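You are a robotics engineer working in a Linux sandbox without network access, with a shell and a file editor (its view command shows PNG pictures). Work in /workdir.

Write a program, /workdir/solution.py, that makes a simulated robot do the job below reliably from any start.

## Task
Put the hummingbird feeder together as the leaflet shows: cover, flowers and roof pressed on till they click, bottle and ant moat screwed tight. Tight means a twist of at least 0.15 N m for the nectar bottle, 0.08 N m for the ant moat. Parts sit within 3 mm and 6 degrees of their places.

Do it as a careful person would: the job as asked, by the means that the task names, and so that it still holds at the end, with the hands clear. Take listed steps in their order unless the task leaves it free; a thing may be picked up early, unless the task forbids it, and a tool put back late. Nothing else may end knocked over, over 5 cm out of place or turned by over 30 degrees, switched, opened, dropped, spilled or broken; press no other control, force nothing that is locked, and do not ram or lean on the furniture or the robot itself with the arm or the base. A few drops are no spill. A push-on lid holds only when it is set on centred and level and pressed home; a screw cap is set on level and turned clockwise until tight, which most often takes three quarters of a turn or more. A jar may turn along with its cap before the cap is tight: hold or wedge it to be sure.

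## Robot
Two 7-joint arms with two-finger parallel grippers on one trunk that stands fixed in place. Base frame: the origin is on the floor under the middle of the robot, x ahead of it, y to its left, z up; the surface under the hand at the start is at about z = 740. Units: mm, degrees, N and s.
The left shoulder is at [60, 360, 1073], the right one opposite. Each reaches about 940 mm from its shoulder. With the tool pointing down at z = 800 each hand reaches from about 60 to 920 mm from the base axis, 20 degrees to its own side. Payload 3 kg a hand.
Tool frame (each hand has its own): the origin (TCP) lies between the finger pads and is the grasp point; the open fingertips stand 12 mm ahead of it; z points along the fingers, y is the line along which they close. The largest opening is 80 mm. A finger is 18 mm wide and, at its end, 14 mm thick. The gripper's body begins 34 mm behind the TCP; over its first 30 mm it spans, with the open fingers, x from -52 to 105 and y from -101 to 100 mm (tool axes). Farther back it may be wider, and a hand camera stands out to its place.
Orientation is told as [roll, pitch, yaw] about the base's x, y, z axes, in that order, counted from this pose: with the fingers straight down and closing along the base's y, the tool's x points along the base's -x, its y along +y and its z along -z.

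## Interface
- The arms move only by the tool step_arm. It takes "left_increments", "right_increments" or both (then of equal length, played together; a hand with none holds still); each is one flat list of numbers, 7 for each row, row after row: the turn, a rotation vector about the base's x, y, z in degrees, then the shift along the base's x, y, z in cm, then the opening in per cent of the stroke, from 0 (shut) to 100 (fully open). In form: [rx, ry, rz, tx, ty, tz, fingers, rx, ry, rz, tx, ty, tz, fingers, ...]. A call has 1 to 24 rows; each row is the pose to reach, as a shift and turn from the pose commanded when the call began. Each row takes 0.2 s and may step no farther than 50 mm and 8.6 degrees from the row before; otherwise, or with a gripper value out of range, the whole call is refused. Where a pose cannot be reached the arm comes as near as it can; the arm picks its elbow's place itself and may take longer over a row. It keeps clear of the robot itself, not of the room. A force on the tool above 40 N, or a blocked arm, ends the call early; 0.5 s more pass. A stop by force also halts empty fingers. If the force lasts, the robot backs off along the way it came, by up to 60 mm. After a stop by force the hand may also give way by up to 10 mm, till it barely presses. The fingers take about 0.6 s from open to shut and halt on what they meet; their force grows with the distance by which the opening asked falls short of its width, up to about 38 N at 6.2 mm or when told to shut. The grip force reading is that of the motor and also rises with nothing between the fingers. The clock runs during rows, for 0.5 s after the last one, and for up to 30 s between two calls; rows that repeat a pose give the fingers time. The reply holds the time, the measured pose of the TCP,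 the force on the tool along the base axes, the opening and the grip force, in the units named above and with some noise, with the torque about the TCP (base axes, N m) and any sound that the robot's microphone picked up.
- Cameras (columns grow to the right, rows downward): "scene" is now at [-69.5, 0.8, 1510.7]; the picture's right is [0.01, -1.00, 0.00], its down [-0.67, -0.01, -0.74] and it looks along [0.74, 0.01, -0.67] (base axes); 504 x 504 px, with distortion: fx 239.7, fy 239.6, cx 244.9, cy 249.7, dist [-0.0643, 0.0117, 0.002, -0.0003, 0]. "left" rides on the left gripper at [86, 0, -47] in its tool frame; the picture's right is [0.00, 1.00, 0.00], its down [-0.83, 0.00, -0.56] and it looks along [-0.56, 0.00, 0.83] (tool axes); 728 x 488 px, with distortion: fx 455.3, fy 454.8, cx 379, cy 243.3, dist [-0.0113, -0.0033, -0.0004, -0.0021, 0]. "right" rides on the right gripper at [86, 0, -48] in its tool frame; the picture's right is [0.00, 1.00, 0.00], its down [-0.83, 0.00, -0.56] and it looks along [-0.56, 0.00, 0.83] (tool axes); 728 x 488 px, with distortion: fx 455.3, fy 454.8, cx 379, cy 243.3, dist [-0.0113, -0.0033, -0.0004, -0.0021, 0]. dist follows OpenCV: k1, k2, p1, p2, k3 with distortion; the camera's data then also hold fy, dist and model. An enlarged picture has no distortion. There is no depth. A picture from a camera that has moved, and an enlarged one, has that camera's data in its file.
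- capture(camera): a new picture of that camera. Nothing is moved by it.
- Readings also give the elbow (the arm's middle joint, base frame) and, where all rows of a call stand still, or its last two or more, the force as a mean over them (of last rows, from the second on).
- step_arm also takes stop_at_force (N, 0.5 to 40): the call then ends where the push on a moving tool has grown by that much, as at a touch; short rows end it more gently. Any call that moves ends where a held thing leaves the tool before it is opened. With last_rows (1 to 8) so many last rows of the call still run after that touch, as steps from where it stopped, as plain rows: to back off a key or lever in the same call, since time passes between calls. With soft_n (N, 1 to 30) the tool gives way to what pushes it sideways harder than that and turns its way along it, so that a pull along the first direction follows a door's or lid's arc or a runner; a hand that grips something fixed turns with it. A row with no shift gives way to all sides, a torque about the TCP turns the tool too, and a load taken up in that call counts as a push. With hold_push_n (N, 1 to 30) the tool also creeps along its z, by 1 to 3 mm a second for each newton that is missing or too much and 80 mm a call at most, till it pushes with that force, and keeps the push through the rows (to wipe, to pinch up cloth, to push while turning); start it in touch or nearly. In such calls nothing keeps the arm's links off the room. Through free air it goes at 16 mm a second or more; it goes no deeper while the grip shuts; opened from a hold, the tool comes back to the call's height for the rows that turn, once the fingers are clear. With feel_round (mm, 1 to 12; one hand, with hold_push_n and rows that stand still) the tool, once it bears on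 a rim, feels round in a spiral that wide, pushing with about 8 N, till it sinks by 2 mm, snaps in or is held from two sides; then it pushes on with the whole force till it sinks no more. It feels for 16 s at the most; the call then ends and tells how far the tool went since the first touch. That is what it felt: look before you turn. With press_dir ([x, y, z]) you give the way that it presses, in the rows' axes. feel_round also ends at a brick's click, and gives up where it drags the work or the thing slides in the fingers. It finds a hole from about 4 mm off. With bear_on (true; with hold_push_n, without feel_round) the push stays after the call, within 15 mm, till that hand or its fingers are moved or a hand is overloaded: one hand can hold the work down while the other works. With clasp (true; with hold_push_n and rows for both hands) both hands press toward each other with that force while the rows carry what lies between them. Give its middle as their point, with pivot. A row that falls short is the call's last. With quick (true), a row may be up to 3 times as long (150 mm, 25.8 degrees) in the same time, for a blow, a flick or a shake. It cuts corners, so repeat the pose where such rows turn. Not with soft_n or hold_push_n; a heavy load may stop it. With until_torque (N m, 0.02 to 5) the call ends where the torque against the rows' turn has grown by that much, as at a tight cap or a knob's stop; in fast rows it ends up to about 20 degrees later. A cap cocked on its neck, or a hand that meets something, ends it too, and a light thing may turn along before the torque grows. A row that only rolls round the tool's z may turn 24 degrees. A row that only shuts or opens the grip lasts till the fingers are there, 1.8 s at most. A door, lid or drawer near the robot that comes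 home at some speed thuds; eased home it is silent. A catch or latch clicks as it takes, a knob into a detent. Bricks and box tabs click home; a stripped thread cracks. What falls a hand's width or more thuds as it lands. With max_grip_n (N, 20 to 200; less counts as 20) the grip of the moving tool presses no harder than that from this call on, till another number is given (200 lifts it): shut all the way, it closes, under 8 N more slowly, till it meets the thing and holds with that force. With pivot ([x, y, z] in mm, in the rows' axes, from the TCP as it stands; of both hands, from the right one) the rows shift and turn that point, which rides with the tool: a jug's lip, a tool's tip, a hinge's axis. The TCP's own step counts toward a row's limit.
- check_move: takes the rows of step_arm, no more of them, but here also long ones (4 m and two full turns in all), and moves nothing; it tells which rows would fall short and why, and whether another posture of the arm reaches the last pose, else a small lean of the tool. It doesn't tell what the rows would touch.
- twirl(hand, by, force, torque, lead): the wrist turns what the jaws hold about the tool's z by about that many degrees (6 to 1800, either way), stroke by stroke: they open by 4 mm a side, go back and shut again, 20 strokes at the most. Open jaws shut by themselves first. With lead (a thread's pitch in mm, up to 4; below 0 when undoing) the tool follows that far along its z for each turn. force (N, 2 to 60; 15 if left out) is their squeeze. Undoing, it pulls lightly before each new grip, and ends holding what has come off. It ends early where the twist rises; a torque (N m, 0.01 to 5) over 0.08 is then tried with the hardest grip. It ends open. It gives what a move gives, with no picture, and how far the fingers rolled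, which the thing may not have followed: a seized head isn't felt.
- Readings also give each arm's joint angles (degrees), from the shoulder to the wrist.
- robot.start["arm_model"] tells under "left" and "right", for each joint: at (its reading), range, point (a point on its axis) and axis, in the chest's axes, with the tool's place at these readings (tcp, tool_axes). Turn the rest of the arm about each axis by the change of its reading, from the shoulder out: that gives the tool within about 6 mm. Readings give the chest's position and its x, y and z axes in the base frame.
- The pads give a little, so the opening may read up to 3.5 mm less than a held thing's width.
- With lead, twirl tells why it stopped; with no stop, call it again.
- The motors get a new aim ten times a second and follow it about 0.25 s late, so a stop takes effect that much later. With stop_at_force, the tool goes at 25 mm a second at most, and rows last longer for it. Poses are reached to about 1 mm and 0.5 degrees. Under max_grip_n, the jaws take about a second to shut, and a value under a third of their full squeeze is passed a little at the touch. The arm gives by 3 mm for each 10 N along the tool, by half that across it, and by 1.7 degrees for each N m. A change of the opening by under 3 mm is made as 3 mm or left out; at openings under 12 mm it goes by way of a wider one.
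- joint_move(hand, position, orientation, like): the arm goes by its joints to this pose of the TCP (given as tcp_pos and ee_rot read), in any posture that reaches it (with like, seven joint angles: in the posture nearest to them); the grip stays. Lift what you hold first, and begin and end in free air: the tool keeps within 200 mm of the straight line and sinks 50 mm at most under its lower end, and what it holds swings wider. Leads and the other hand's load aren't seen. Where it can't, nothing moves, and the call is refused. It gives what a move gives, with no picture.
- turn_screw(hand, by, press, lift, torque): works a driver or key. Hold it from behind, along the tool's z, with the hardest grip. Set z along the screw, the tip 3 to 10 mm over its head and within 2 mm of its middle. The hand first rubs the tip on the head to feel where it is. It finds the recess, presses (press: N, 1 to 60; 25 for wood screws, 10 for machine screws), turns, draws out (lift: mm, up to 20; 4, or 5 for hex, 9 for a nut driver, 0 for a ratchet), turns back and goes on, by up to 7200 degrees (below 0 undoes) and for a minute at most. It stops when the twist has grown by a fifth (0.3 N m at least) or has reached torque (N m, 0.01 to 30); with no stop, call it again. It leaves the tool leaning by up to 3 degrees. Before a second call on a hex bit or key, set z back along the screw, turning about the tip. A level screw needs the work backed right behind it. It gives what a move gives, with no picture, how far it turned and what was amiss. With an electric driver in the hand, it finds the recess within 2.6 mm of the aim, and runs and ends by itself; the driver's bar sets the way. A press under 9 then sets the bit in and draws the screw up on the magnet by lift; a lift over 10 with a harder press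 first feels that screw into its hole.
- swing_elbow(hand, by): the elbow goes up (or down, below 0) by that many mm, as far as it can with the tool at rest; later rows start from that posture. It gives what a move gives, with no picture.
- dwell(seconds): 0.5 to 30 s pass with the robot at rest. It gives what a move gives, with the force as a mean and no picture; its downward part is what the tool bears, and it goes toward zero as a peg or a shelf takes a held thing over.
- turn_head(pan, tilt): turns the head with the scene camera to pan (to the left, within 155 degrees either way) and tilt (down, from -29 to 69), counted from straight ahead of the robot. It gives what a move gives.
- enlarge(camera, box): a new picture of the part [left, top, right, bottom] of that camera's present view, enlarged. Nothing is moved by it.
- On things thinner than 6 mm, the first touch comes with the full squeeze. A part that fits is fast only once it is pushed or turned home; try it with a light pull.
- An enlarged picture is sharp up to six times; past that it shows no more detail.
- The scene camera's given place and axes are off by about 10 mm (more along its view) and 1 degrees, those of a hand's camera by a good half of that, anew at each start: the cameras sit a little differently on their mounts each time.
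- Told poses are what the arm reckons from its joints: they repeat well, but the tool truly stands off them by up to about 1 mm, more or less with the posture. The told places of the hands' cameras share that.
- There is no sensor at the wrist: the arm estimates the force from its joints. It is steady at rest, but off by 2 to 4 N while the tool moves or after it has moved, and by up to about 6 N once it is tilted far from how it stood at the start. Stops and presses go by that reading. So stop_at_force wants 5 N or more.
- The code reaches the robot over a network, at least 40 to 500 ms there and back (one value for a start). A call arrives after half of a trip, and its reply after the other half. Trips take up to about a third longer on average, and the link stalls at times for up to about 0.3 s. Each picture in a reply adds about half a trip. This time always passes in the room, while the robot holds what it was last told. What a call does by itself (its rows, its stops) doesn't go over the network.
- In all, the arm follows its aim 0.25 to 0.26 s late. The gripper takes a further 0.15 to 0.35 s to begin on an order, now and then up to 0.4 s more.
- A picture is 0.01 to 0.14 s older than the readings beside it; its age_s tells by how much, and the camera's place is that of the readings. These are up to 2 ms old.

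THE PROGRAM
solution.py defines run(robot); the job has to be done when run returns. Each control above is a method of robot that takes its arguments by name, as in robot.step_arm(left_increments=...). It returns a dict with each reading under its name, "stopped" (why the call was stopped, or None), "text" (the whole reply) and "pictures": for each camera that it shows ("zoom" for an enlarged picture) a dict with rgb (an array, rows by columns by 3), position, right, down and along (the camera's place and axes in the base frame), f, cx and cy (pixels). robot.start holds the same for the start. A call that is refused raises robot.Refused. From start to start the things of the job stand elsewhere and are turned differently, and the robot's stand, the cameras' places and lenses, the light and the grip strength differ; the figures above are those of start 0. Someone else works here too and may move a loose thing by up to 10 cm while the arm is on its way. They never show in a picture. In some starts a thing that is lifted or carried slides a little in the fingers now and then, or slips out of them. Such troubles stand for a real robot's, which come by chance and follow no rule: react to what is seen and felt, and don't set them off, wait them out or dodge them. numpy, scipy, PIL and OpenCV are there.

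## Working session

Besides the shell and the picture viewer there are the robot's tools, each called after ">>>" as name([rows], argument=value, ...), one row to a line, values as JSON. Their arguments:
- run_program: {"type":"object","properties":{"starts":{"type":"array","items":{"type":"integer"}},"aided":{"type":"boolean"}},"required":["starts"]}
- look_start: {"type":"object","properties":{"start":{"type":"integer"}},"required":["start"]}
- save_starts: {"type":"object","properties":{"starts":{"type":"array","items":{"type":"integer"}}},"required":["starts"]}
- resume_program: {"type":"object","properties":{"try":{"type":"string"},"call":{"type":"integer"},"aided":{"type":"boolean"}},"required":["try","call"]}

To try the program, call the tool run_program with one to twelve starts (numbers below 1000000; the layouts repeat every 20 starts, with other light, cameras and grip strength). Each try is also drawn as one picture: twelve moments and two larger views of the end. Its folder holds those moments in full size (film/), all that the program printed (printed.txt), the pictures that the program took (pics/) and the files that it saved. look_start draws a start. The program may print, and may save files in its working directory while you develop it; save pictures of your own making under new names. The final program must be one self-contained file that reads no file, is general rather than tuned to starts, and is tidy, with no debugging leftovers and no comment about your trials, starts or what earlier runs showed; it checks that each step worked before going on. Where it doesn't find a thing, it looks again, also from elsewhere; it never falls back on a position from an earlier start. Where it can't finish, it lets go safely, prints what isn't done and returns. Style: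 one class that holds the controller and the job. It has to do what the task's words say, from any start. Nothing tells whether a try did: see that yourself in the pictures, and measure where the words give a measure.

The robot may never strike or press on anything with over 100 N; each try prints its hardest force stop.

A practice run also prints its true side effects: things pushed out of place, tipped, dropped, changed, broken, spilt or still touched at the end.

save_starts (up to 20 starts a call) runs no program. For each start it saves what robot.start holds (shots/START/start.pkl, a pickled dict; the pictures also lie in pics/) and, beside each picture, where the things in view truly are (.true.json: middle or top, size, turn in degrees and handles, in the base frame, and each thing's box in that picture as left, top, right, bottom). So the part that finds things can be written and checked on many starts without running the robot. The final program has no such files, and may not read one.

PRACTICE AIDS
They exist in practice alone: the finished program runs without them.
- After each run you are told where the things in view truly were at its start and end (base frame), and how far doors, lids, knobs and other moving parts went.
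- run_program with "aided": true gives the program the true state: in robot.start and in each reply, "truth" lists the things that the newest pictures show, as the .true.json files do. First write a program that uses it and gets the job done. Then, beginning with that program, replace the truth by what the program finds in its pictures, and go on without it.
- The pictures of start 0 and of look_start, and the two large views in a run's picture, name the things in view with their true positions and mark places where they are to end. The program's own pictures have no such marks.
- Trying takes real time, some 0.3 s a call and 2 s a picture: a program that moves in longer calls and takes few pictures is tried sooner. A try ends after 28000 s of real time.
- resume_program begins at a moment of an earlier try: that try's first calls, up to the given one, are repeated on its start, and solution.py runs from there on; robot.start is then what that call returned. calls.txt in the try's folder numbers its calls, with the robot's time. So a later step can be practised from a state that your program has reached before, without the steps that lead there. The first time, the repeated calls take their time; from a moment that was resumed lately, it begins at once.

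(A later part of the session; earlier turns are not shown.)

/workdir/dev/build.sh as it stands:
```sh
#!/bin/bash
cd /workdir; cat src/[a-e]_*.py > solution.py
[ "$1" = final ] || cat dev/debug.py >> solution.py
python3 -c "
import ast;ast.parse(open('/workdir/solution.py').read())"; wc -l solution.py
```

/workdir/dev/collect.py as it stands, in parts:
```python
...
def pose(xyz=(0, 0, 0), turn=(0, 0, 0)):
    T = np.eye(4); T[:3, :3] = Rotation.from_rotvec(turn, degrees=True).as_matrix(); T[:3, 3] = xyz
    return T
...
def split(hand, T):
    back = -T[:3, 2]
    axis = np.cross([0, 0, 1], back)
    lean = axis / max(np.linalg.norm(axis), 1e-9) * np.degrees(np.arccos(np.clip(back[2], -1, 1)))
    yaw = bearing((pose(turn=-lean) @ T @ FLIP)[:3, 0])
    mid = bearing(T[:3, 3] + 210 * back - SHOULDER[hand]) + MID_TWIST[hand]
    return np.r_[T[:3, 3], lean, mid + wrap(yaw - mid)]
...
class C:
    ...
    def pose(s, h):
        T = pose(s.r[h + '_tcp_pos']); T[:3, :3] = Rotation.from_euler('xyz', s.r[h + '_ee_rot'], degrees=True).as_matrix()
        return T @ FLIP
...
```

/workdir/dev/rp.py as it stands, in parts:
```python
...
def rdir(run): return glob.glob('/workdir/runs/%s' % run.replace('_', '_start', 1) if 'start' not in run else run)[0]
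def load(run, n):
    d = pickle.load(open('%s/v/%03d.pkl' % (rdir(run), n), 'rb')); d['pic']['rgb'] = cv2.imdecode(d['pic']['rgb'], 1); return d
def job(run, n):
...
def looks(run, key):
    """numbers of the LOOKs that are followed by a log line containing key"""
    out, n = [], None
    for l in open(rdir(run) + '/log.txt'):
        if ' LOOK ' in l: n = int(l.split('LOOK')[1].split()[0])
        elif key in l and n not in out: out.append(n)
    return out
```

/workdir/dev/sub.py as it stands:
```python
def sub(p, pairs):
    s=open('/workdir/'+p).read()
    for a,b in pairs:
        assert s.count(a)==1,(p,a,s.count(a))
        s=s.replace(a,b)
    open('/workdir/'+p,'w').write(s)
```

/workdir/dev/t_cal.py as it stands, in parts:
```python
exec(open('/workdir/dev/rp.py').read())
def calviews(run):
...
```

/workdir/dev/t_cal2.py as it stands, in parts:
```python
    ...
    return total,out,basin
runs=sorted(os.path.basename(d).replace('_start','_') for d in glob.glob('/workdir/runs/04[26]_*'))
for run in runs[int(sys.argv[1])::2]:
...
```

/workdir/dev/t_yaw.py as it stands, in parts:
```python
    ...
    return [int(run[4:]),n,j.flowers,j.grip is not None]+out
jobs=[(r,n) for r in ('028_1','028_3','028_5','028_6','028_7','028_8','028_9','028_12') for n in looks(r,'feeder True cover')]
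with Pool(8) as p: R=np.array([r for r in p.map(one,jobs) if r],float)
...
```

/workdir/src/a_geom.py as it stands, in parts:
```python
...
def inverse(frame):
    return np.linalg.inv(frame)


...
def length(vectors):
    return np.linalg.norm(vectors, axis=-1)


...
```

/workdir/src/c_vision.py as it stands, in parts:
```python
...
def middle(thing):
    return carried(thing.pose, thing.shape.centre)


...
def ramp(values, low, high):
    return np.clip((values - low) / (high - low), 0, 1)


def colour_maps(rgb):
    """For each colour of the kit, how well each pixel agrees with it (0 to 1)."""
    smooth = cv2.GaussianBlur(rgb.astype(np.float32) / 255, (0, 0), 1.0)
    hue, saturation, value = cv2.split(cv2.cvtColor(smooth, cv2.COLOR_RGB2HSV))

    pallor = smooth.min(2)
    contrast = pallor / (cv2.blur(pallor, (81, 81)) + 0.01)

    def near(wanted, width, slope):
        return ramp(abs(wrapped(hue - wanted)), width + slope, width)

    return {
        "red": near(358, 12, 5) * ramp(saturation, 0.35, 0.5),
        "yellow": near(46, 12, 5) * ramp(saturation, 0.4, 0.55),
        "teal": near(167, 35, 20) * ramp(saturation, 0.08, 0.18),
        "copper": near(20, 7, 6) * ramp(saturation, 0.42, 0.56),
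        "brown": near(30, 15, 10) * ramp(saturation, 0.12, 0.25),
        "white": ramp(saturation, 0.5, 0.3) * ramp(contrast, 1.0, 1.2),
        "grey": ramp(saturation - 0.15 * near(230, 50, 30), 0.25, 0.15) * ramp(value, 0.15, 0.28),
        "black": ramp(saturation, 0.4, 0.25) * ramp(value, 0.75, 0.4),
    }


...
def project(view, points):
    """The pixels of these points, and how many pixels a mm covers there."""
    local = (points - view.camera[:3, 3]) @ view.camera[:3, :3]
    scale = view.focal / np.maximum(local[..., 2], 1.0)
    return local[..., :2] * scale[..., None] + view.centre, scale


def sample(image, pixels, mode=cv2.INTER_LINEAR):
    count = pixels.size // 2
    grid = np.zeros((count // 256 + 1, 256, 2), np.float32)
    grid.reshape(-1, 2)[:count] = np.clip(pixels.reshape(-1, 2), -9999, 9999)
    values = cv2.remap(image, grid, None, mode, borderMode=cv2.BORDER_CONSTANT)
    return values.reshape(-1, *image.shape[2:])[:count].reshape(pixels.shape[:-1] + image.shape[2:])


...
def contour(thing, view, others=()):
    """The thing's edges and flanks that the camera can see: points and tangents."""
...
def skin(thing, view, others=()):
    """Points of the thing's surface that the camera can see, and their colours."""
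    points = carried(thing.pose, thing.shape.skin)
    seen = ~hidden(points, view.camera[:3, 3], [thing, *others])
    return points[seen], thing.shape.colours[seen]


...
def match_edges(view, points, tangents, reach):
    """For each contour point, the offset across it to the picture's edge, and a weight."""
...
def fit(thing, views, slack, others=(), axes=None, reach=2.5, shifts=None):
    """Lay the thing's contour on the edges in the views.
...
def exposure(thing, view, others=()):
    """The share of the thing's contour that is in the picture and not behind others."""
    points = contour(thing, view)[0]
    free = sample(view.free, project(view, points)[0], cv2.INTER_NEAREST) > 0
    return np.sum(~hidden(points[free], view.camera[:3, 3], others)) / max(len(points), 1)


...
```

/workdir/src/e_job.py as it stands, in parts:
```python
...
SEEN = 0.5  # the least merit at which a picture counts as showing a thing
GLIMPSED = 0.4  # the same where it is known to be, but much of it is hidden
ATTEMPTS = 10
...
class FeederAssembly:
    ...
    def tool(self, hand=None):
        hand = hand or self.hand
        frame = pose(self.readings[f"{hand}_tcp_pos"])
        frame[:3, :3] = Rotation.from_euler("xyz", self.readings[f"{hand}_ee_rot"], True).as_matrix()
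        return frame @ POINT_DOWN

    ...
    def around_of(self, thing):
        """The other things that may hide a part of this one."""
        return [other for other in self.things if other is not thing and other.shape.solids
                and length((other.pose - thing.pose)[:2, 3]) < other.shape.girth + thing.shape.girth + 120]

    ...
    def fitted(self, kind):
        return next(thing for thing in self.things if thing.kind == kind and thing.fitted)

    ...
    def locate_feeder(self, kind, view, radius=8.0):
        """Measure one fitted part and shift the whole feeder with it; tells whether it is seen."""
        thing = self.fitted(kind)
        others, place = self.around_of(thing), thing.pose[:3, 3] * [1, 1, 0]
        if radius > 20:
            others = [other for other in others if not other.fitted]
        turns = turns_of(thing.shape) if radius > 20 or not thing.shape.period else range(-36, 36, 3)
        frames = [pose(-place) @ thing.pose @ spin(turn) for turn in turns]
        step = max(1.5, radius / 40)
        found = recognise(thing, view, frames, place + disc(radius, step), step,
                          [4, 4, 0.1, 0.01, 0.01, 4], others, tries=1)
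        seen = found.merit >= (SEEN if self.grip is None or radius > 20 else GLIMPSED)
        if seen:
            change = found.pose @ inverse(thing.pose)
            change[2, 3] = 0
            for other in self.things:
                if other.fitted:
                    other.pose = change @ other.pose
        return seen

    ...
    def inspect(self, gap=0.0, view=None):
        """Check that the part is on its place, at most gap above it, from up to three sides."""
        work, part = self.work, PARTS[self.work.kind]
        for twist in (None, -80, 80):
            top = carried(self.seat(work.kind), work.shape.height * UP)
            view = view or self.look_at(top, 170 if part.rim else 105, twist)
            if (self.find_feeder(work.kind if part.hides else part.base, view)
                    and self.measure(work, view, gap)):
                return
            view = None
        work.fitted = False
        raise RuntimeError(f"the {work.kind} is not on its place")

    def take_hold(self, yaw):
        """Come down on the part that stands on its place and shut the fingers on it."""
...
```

View /workdir/pics/a.png

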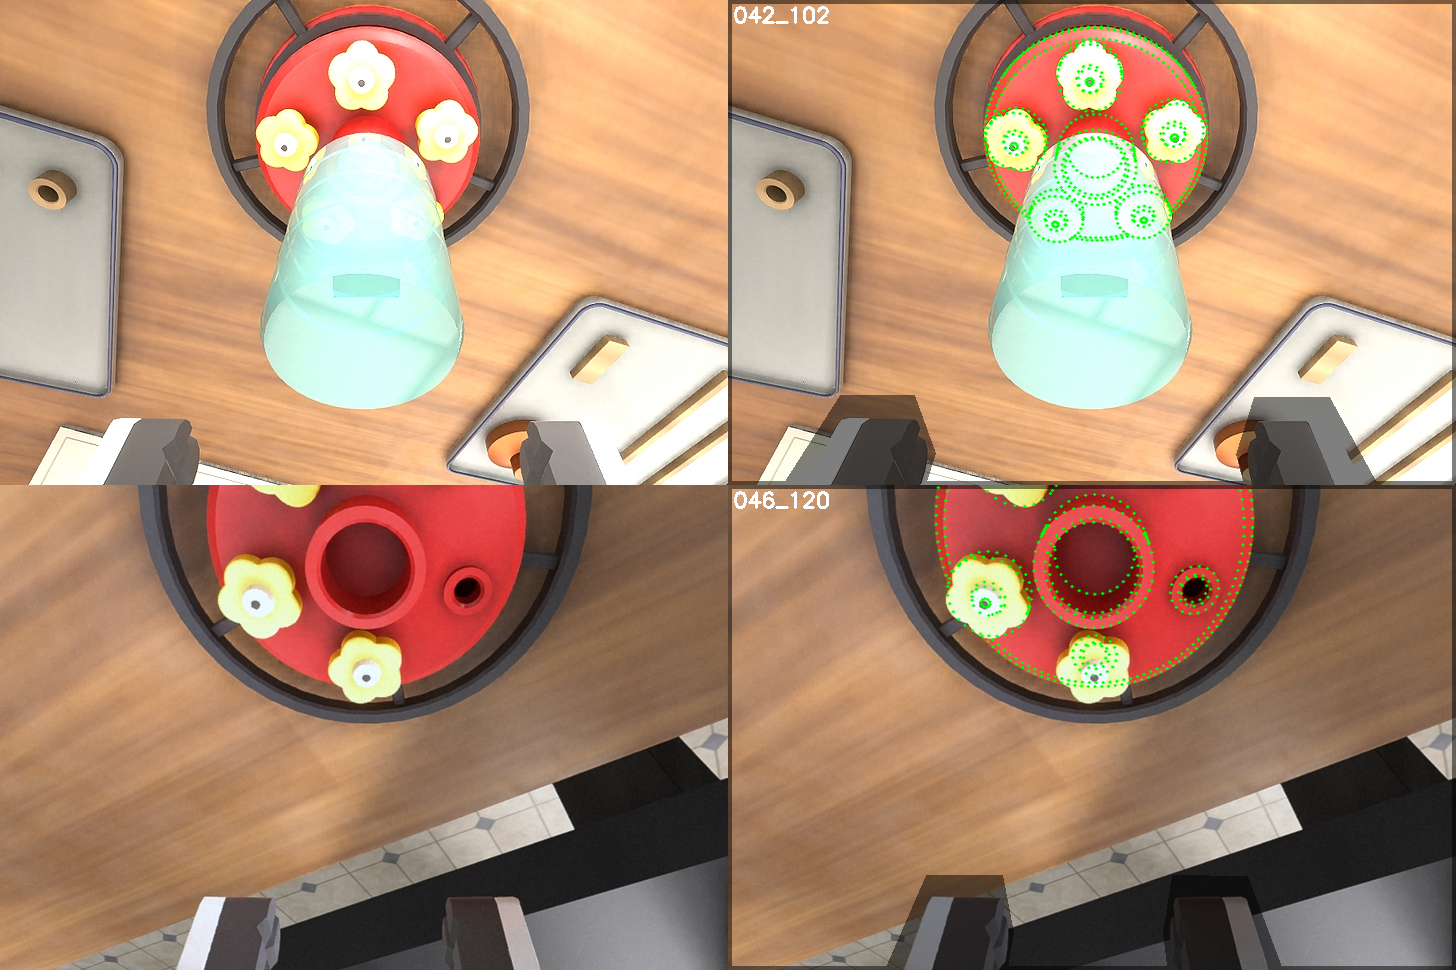

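```bash
cd /workdir; cat > dev/t_col.py <<'EOF'
exec(open('/workdir/dev/rp.py').read())
# collects the pixels of each colour of the kit from the recorded views
import collections
out={}
runs=sorted(os.path.basename(d).replace('_start','_') for d in glob.glob('/workdir/runs/04[126]_*'))
for run in runs[int(sys.argv[1])::2]:
    N=len(glob.glob(rdir(run)+'/v/*.pkl'))-len(glob.glob(rdir(run)+'/v/state*.pkl'))
    for n in range(15,N+1,2):
        try: j,v=job(run,n)
        except Exception as e: continue
        sm=cv2.GaussianBlur(v.rgb.astype(np.float32)/255,(0,0),1.0)
        for t in j.things:
            if t is j.work or t.kind=='leaflet' or length(middle(t)-v.camera[:3,3])>420: continue
            o=j.around_of(t)
            if exposure(t,v,o)<0.6: continue
            fit(t,[v],[3,3,2,.5,.5,3],o,reach=1.5)
            pts,tan=contour(t,v,o); f=match_edges(v,pts,tan,0.6)
            close = ramp(abs(f.offsets) / np.maximum(0.5 * f.scale, 1.2), 1.5, 0.7)
            e=(np.sqrt(f.weights) * close).sum() / (f.free.sum() + 0.02 * len(pts) + 3)
            if e<0.5: continue
            sp,co=skin(t,v,o); px=project(v,sp)[0]; fr=sample(v.free,px,cv2.INTER_NEAREST)>0
            for c in set(co):
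                k=fr&(co==c)
                if k.sum()>3: out.setdefault((run,j.hand,t.kind,str(c)),[]).append((n,e,sample(sm,px[k]),sample(v.colours[c],px[k]).mean()))
pickle.dump(out,open('/tmp/col%s.pkl'%sys.argv[1],'wb'))
EOF
time (OMP_NUM_THREADS=1 python3 dev/t_col.py 0 &  OMP_NUM_THREADS=1 python3 dev/t_col.py 1; wait)
cat > /tmp/t.py <<'EOF'
import pickle,numpy as np,cv2
d={**pickle.load(open('/tmp/col0.pkl','rb')),**pickle.load(open('/tmp/col1.pkl','rb'))}
keys=sorted({k[2:] for k in d})
for kk in keys:
    rows=[]
    for k,v in d.items():
        if k[2:]==kk:
            px=np.vstack([x[2] for x in v]); hsv=cv2.cvtColor(px[None].astype(np.float32),cv2.COLOR_RGB2HSV)[0]
            h=(hsv[:,0]+90)%360-90
            rows.append((np.median([x[3] for x in v]),k[0],k[1][0],np.median([x[1] for x in v]),np.median(h),np.median(hsv[:,1]),np.median(hsv[:,2])))
    rows.sort()
    print(kk,len(rows),'median %.2f'%rows[len(rows)//2][0],'edge min %.2f'%min(r[3] for r in rows),'hue %.0f..%.0f sat %.2f..%.2f val %.2f..%.2f'%tuple(f([r[i] for r in rows]) for i in (4,5,6) for f in (min,max)))
    print('    ',' | '.join('%.2f %s%s e%.2f h%.0f s%.2f v%.2f'%r for r in rows[:4]))
EOF
python3 /tmp/t.py
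```

```text
('basin', 'red') 20 median 0.96 edge min 0.55 hue -1..2 sat 0.72..0.83 val 0.45..0.85
     0.76 042_109l e0.71 h2 s0.81 v0.47 | 0.86 041_1l e0.81 h-1 s0.72 v0.75 | 0.92 041_3l e0.82 h1 s0.77 v0.60 | 0.92 046_118l e0.82 h2 s0.80 v0.53
('bottle', 'teal') 48 median 0.71 edge min 0.56 hue 48..184 sat 0.16..0.27 val 0.39..0.67
     0.23 046_123l e0.80 h48 s0.26 v0.44 | 0.26 042_106l e0.69 h57 s0.27 v0.49 | 0.27 042_111l e0.68 h73 s0.25 v0.51 | 0.29 041_15l e0.77 h65 s0.24 v0.39
('cover', 'red') 72 median 0.95 edge min 0.73 hue -1..3 sat 0.63..0.80 val 0.42..0.95
     0.66 041_16l e0.81 h3 s0.65 v0.73 | 0.85 046_114r e0.79 h3 s0.80 v0.59 | 0.87 046_117r e0.73 h1 s0.73 v0.71 | 0.89 041_18l e0.89 h1 s0.64 v0.50
('cover', 'white') 72 median 0.79 edge min 0.73 hue 33..66 sat 0.05..0.36 val 0.74..1.00
     0.60 046_116r e0.84 h38 s0.35 v0.99 | 0.62 042_104r e0.85 h38 s0.34 v0.98 | 0.62 042_111r e0.85 h41 s0.34 v0.93 | 0.64 042_111l e0.86 h39 s0.35 v0.87
('cover', 'yellow') 72 median 0.82 edge min 0.73 hue 39..60 sat 0.38..0.84 val 0.70..1.00
     0.14 042_102l e0.80 h60 s0.38 v1.00 | 0.27 041_16r e0.81 h57 s0.44 v0.99 | 0.39 046_120l e0.85 h52 s0.49 v0.98 | 0.41 041_6r e0.85 h54 s0.52 v0.99
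('flower', 'white') 57 median 0.76 edge min 0.67 hue 28..81 sat 0.06..0.35 val 0.50..0.99
     0.56 046_115l e0.73 h42 s0.28 v0.87 | 0.58 046_116r e0.83 h28 s0.35 v0.71 | 0.59 046_112l e0.86 h41 s0.17 v0.82 | 0.63 046_125l e0.89 h40 s0.16 v0.79
('flower', 'yellow') 57 median 0.95 edge min 0.67 hue 36..47 sat 0.62..0.87 val 0.47..0.98
     0.62 046_112l e0.86 h42 s0.62 v0.80 | 0.67 046_126l e0.76 h43 s0.62 v0.89 | 0.79 041_4r e0.90 h47 s0.66 v0.98 | 0.81 046_115l e0.73 h43 s0.82 v0.74
('flower tray', 'brown') 19 median 0.83 edge min 0.59 hue 25..36 sat 0.30..0.45 val 0.31..0.66
     0.59 041_1r e0.73 h30 s0.30 v0.39 | 0.72 046_125r e0.59 h30 s0.36 v0.51 | 0.76 046_115r e0.68 h34 s0.41 v0.36 | 0.77 041_19r e0.67 h32 s0.36 v0.31
('flower tray', 'grey') 19 median 0.98 edge min 0.59 hue 7..246 sat 0.01..0.10 val 0.49..0.70
     0.94 041_19r e0.67 h42 s0.02 v0.55 | 0.95 041_6r e0.70 h246 s0.02 v0.70 | 0.96 041_1r e0.73 h222 s0.07 v0.54 | 0.96 042_108r e0.67 h198 s0.05 v0.54
('moat', 'red') 44 median 0.89 edge min 0.56 hue -2..3 sat 0.55..0.82 val 0.25..0.55
     0.65 042_110r e0.70 h-2 s0.57 v0.33 | 0.72 041_13r e0.86 h1 s0.63 v0.25 | 0.76 042_105r e0.92 h-1 s0.55 v0.40 | 0.78 041_1r e0.78 h-1 s0.68 v0.32
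('perch tray', 'brown') 8 median 0.93 edge min 0.59 hue 29..101 sat 0.04..0.41 val 0.38..0.91
     0.07 046_126l e0.59 h101 s0.04 v0.38 | 0.82 042_104l e0.78 h33 s0.33 v0.62 | 0.84 041_19l e0.81 h32 s0.37 v0.70 | 0.90 041_9l e0.73 h32 s0.40 v0.56
('perch tray', 'grey') 8 median 0.90 edge min 0.59 hue -17..213 sat 0.02..0.08 val 0.46..0.86
     0.86 046_126l e0.59 h100 s0.04 v0.54 | 0.88 041_14l e0.88 h-17 s0.02 v0.68 | 0.89 042_103l e0.88 h141 s0.04 v0.56 | 0.89 046_118l e0.86 h33 s0.07 v0.68
('ring', 'black') 67 median 0.64 edge min 0.52 hue -19..248 sat 0.03..0.26 val 0.21..0.38
     0.53 042_107r e0.85 h16 s0.24 v0.26 | 0.54 042_111l e0.64 h25 s0.16 v0.28 | 0.54 042_102r e0.87 h13 s0.19 v0.35 | 0.55 046_118r e0.85 h15 s0.21 v0.26
('roof', 'copper') 52 median 0.83 edge min 0.53 hue 18..22 sat 0.60..0.74 val 0.40..0.72
     0.68 046_116l e0.90 h19 s0.60 v0.57 | 0.69 046_114l e0.90 h21 s0.67 v0.40 | 0.70 046_126l e0.71 h22 s0.67 v0.44 | 0.72 041_16l e0.88 h20 s0.69 v0.53
('washer', 'white') 49 median 0.73 edge min 0.62 hue -18..222 sat 0.00..0.14 val 0.37..1.00
     0.57 042_108l e0.62 h28 s0.02 v0.80 | 0.62 041_18l e0.87 h7 s0.12 v0.37 | 0.63 042_101l e0.80 h31 s0.06 v0.86 | 0.63 041_19l e0.76 h39 s0.06 v0.80
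real	2m13.374s
user	4m14.869s
sys	0m2.100s
```

```bash
cd /workdir; for k in bottle washer moat roof ring cover basin flower; do echo "$k observeTrue: $(grep -h "observe True $k \[" runs/04[126]_*/log.txt | grep -oE " m0\.[0-9]+| m1\.[0-9]+" | sort | awk '{a[NR]=$1} END{print NR, a[1],a[2],a[3],a[int(NR/20)+1],a[int(NR/4)],a[int(NR/2)]}') False: $(grep -h "observe False $k \[" runs/04[126]_*/log.txt | wc -l)"; done; grep -H -B2 -A6 "observe False bottle" runs/046_*/log.txt | cut -c1-170 | sed 's/  */ /g; s/runs.046_start//; s/.log.txt//' | grep -E "bottle|LOOK" | head -60
```

```text
bottle observeTrue: 171 m0.50 m0.56 m0.56 m0.59 m0.66 m0.73 False: 6
washer observeTrue: 138 m0.61 m0.61 m0.63 m0.67 m0.73 m0.76 False: 22
moat observeTrue: 206 m0.52 m0.72 m0.73 m0.76 m0.80 m0.82 False: 10
roof observeTrue: 193 m0.66 m0.66 m0.66 m0.67 m0.76 m0.79 False: 0
ring observeTrue: 106 m0.53 m0.66 m0.66 m0.68 m0.80 m0.82 False: 0
cover observeTrue: 111 m0.58 m0.60 m0.67 m0.78 m0.82 m0.85 False: 2
basin observeTrue: 76 m0.74 m0.76 m0.76 m0.77 m0.81 m0.84 False: 2
flower observeTrue: 663 m0.54 m0.56 m0.57 m0.74 m0.86 m0.89 False: 26
116- 187.3 c67 LOOK 21 right [ 653.5 -155.1 885.7] tw-10 sl0 j7 -13.9 cpu116
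116: 187.3 c67 observe False bottle [ 670.3 -264.1 743.7] T0.4 y-0 m0.69
116- 190.4 c69 LOOK 22 right [ 653.5 -155.3 809.7] tw-10 sl0 j7 -10.7 cpu118
```

```bash
cd /workdir; python3 - <<'EOF'
exec(open('dev/sub.py').read())
sub('src/c_vision.py',[('''    pallor = smooth.min(2)
    contrast = pallor / (cv2.blur(pallor, (81, 81)) + 0.01)
''','''    pallor = smooth.min(2)
    contrast = pallor / (cv2.blur(pallor, (81, 81)) + 0.01)
    glare = ramp(smooth[..., 1], 0.9, 0.98) * ramp(saturation, 0.08, 0.2)  # bright light pales yellow
'''),('''near(46, 12, 5) * ramp(saturation, 0.4, 0.55),''','''near(48, 14, 5) * np.maximum(ramp(saturation, 0.4, 0.55), 0.55 * glare),''')])
EOF
cat > dev/t_fp.py <<'EOF'
exec(open('/workdir/dev/rp.py').read())
# merit of locate_feeder where the feeder is / is not where it is believed to be
rng=np.random.default_rng(int(sys.argv[1]))
_rec=recognise; last=[None]
def recognise(*a,**k): last[0]=_rec(*a,**k); return last[0]
runs=sorted(os.path.basename(d).replace('_start','_') for d in glob.glob('/workdir/runs/04[26]_*') if '117' not in d)
for run in runs[int(sys.argv[1])::2]:
    ns=looks(run,'feeder True')
    for n in ns[::3]:
        j,v=job(run,n)
        kinds=[l.split('feeder True ')[1].split()[0] for l in open(rdir(run)+'/log.txt').read().split(' LOOK %d '%n)[1].split(' LOOK ')[0].split('\n') if 'feeder True' in l]
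        kind=kinds[0]
        if j.grip is not None: j.work.pose=v.tool@inverse(j.grip)
        j.locate_feeder(kind,v); m0=last[0].merit; base=[(t,t.pose.copy()) for t in j.things if t.fitted]; p0=j.fitted(kind).pose[:3,3].copy()
        out=[]
        for d in (12,18,30,60):
            a=rng.uniform(0,6.28); sh=pose((d*np.cos(a),d*np.sin(a),0))
            for t,p in base: t.pose=sh@p
            j.locate_feeder(kind,v); f=last[0]
            out.append((f.merit,length(f.pose[:2,3]-p0[:2]),length(f.pose[:2,3]-p0[:2]-sh[:2,3])))
        print(run,n,kind,j.work.kind if j.work else None,int(j.grip is not None),'%.2f'%m0,*['%.2f %.1f %.1f'%o for o in out],flush=True)
EOF
time (OMP_NUM_THREADS=1 timeout 550 python3 dev/t_fp.py 0 >/tmp/f0.txt &  OMP_NUM_THREADS=1 timeout 550 python3 dev/t_fp.py 1 > /tmp/f1.txt; wait)
cat > /tmp/t.py <<'EOF'
import numpy as np
R=[l.split() for f in '01' for l in open('/tmp/f%s.txt'%f)]
print(len(R))
for kind in ('basin','cover','roof'):
    r=[x for x in R if x[2]==kind]; m=np.sort([float(x[5]) for x in r]); print(kind,len(r),'true',m[:6],np.median(m))
    w=np.array([[float(y) for y in x[6+3*k:9+3*k]] for x in r for k in range(4)]); w=w[w[:,1]>2.5]
    print('  wrong top',np.sort(w[:,0])[::-1][:10],'n',len(w)); w=w[w[:,2]<4]; print('  wrong & near expected',np.sort(w[:,0])[::-1][:10],len(w))
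EOF
python3 /tmp/t.py
```

```text
299
basin 21 true [0.38 0.54 0.55 0.57 0.64 0.65] 0.71
  wrong top [0.54 0.54 0.52 0.52 0.48 0.47 0.47 0.47 0.47 0.47] n 84
  wrong & near expected [0.47 0.45 0.43 0.41 0.41 0.36 0.33 0.06] 8
cover 259 true [0.52 0.55 0.58 0.58 0.59 0.6 ] 0.74
  wrong top [0.5  0.5  0.48 0.48 0.48 0.47 0.47 0.46 0.46 0.46] n 1036
  wrong & near expected [0.31 0.29 0.29 0.29 0.28 0.25 0.25 0.24 0.24 0.24] 33
roof 19 true [0.8  0.83 0.83 0.83 0.84 0.84] 0.85
  wrong top [0.42 0.42 0.4  0.39 0.38 0.35 0.33 0.31 0.3  0.28] n 75
  wrong & near expected [0.26 0.18 0.13 0.08 0.07] 5
real	9m10.008s
user	18m8.719s
sys	0m0.592s
```

```bash
cd /workdir; python3 - <<'EOF'
exec(open('dev/sub.py').read())
sub('src/e_job.py',[('''        seen = found.merit >= (SEEN if self.grip is None or radius > 20 else GLIMPSED)
''','''        seen = found.merit >= (GLIMPSED if length(middle(found) - middle(thing)) < 5 else SEEN)
'''),('''GLIMPSED = 0.4  # the same where it is known to be, but much of it is hidden''','''GLIMPSED = 0.4  # the same for a thing that is just where it is expected'''),
('''            view = None
        work.fitted = False
        raise RuntimeError(f"the {work.kind} is not on its place")
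''','''            view = None
        if "snap" not in self.sounds:  # what has clicked in must not be pulled at again
            work.fitted = False
            raise RuntimeError(f"the {work.kind} is not on its place")
''')])
EOF
dev/build.sh
```

```text
1690 solution.py
```

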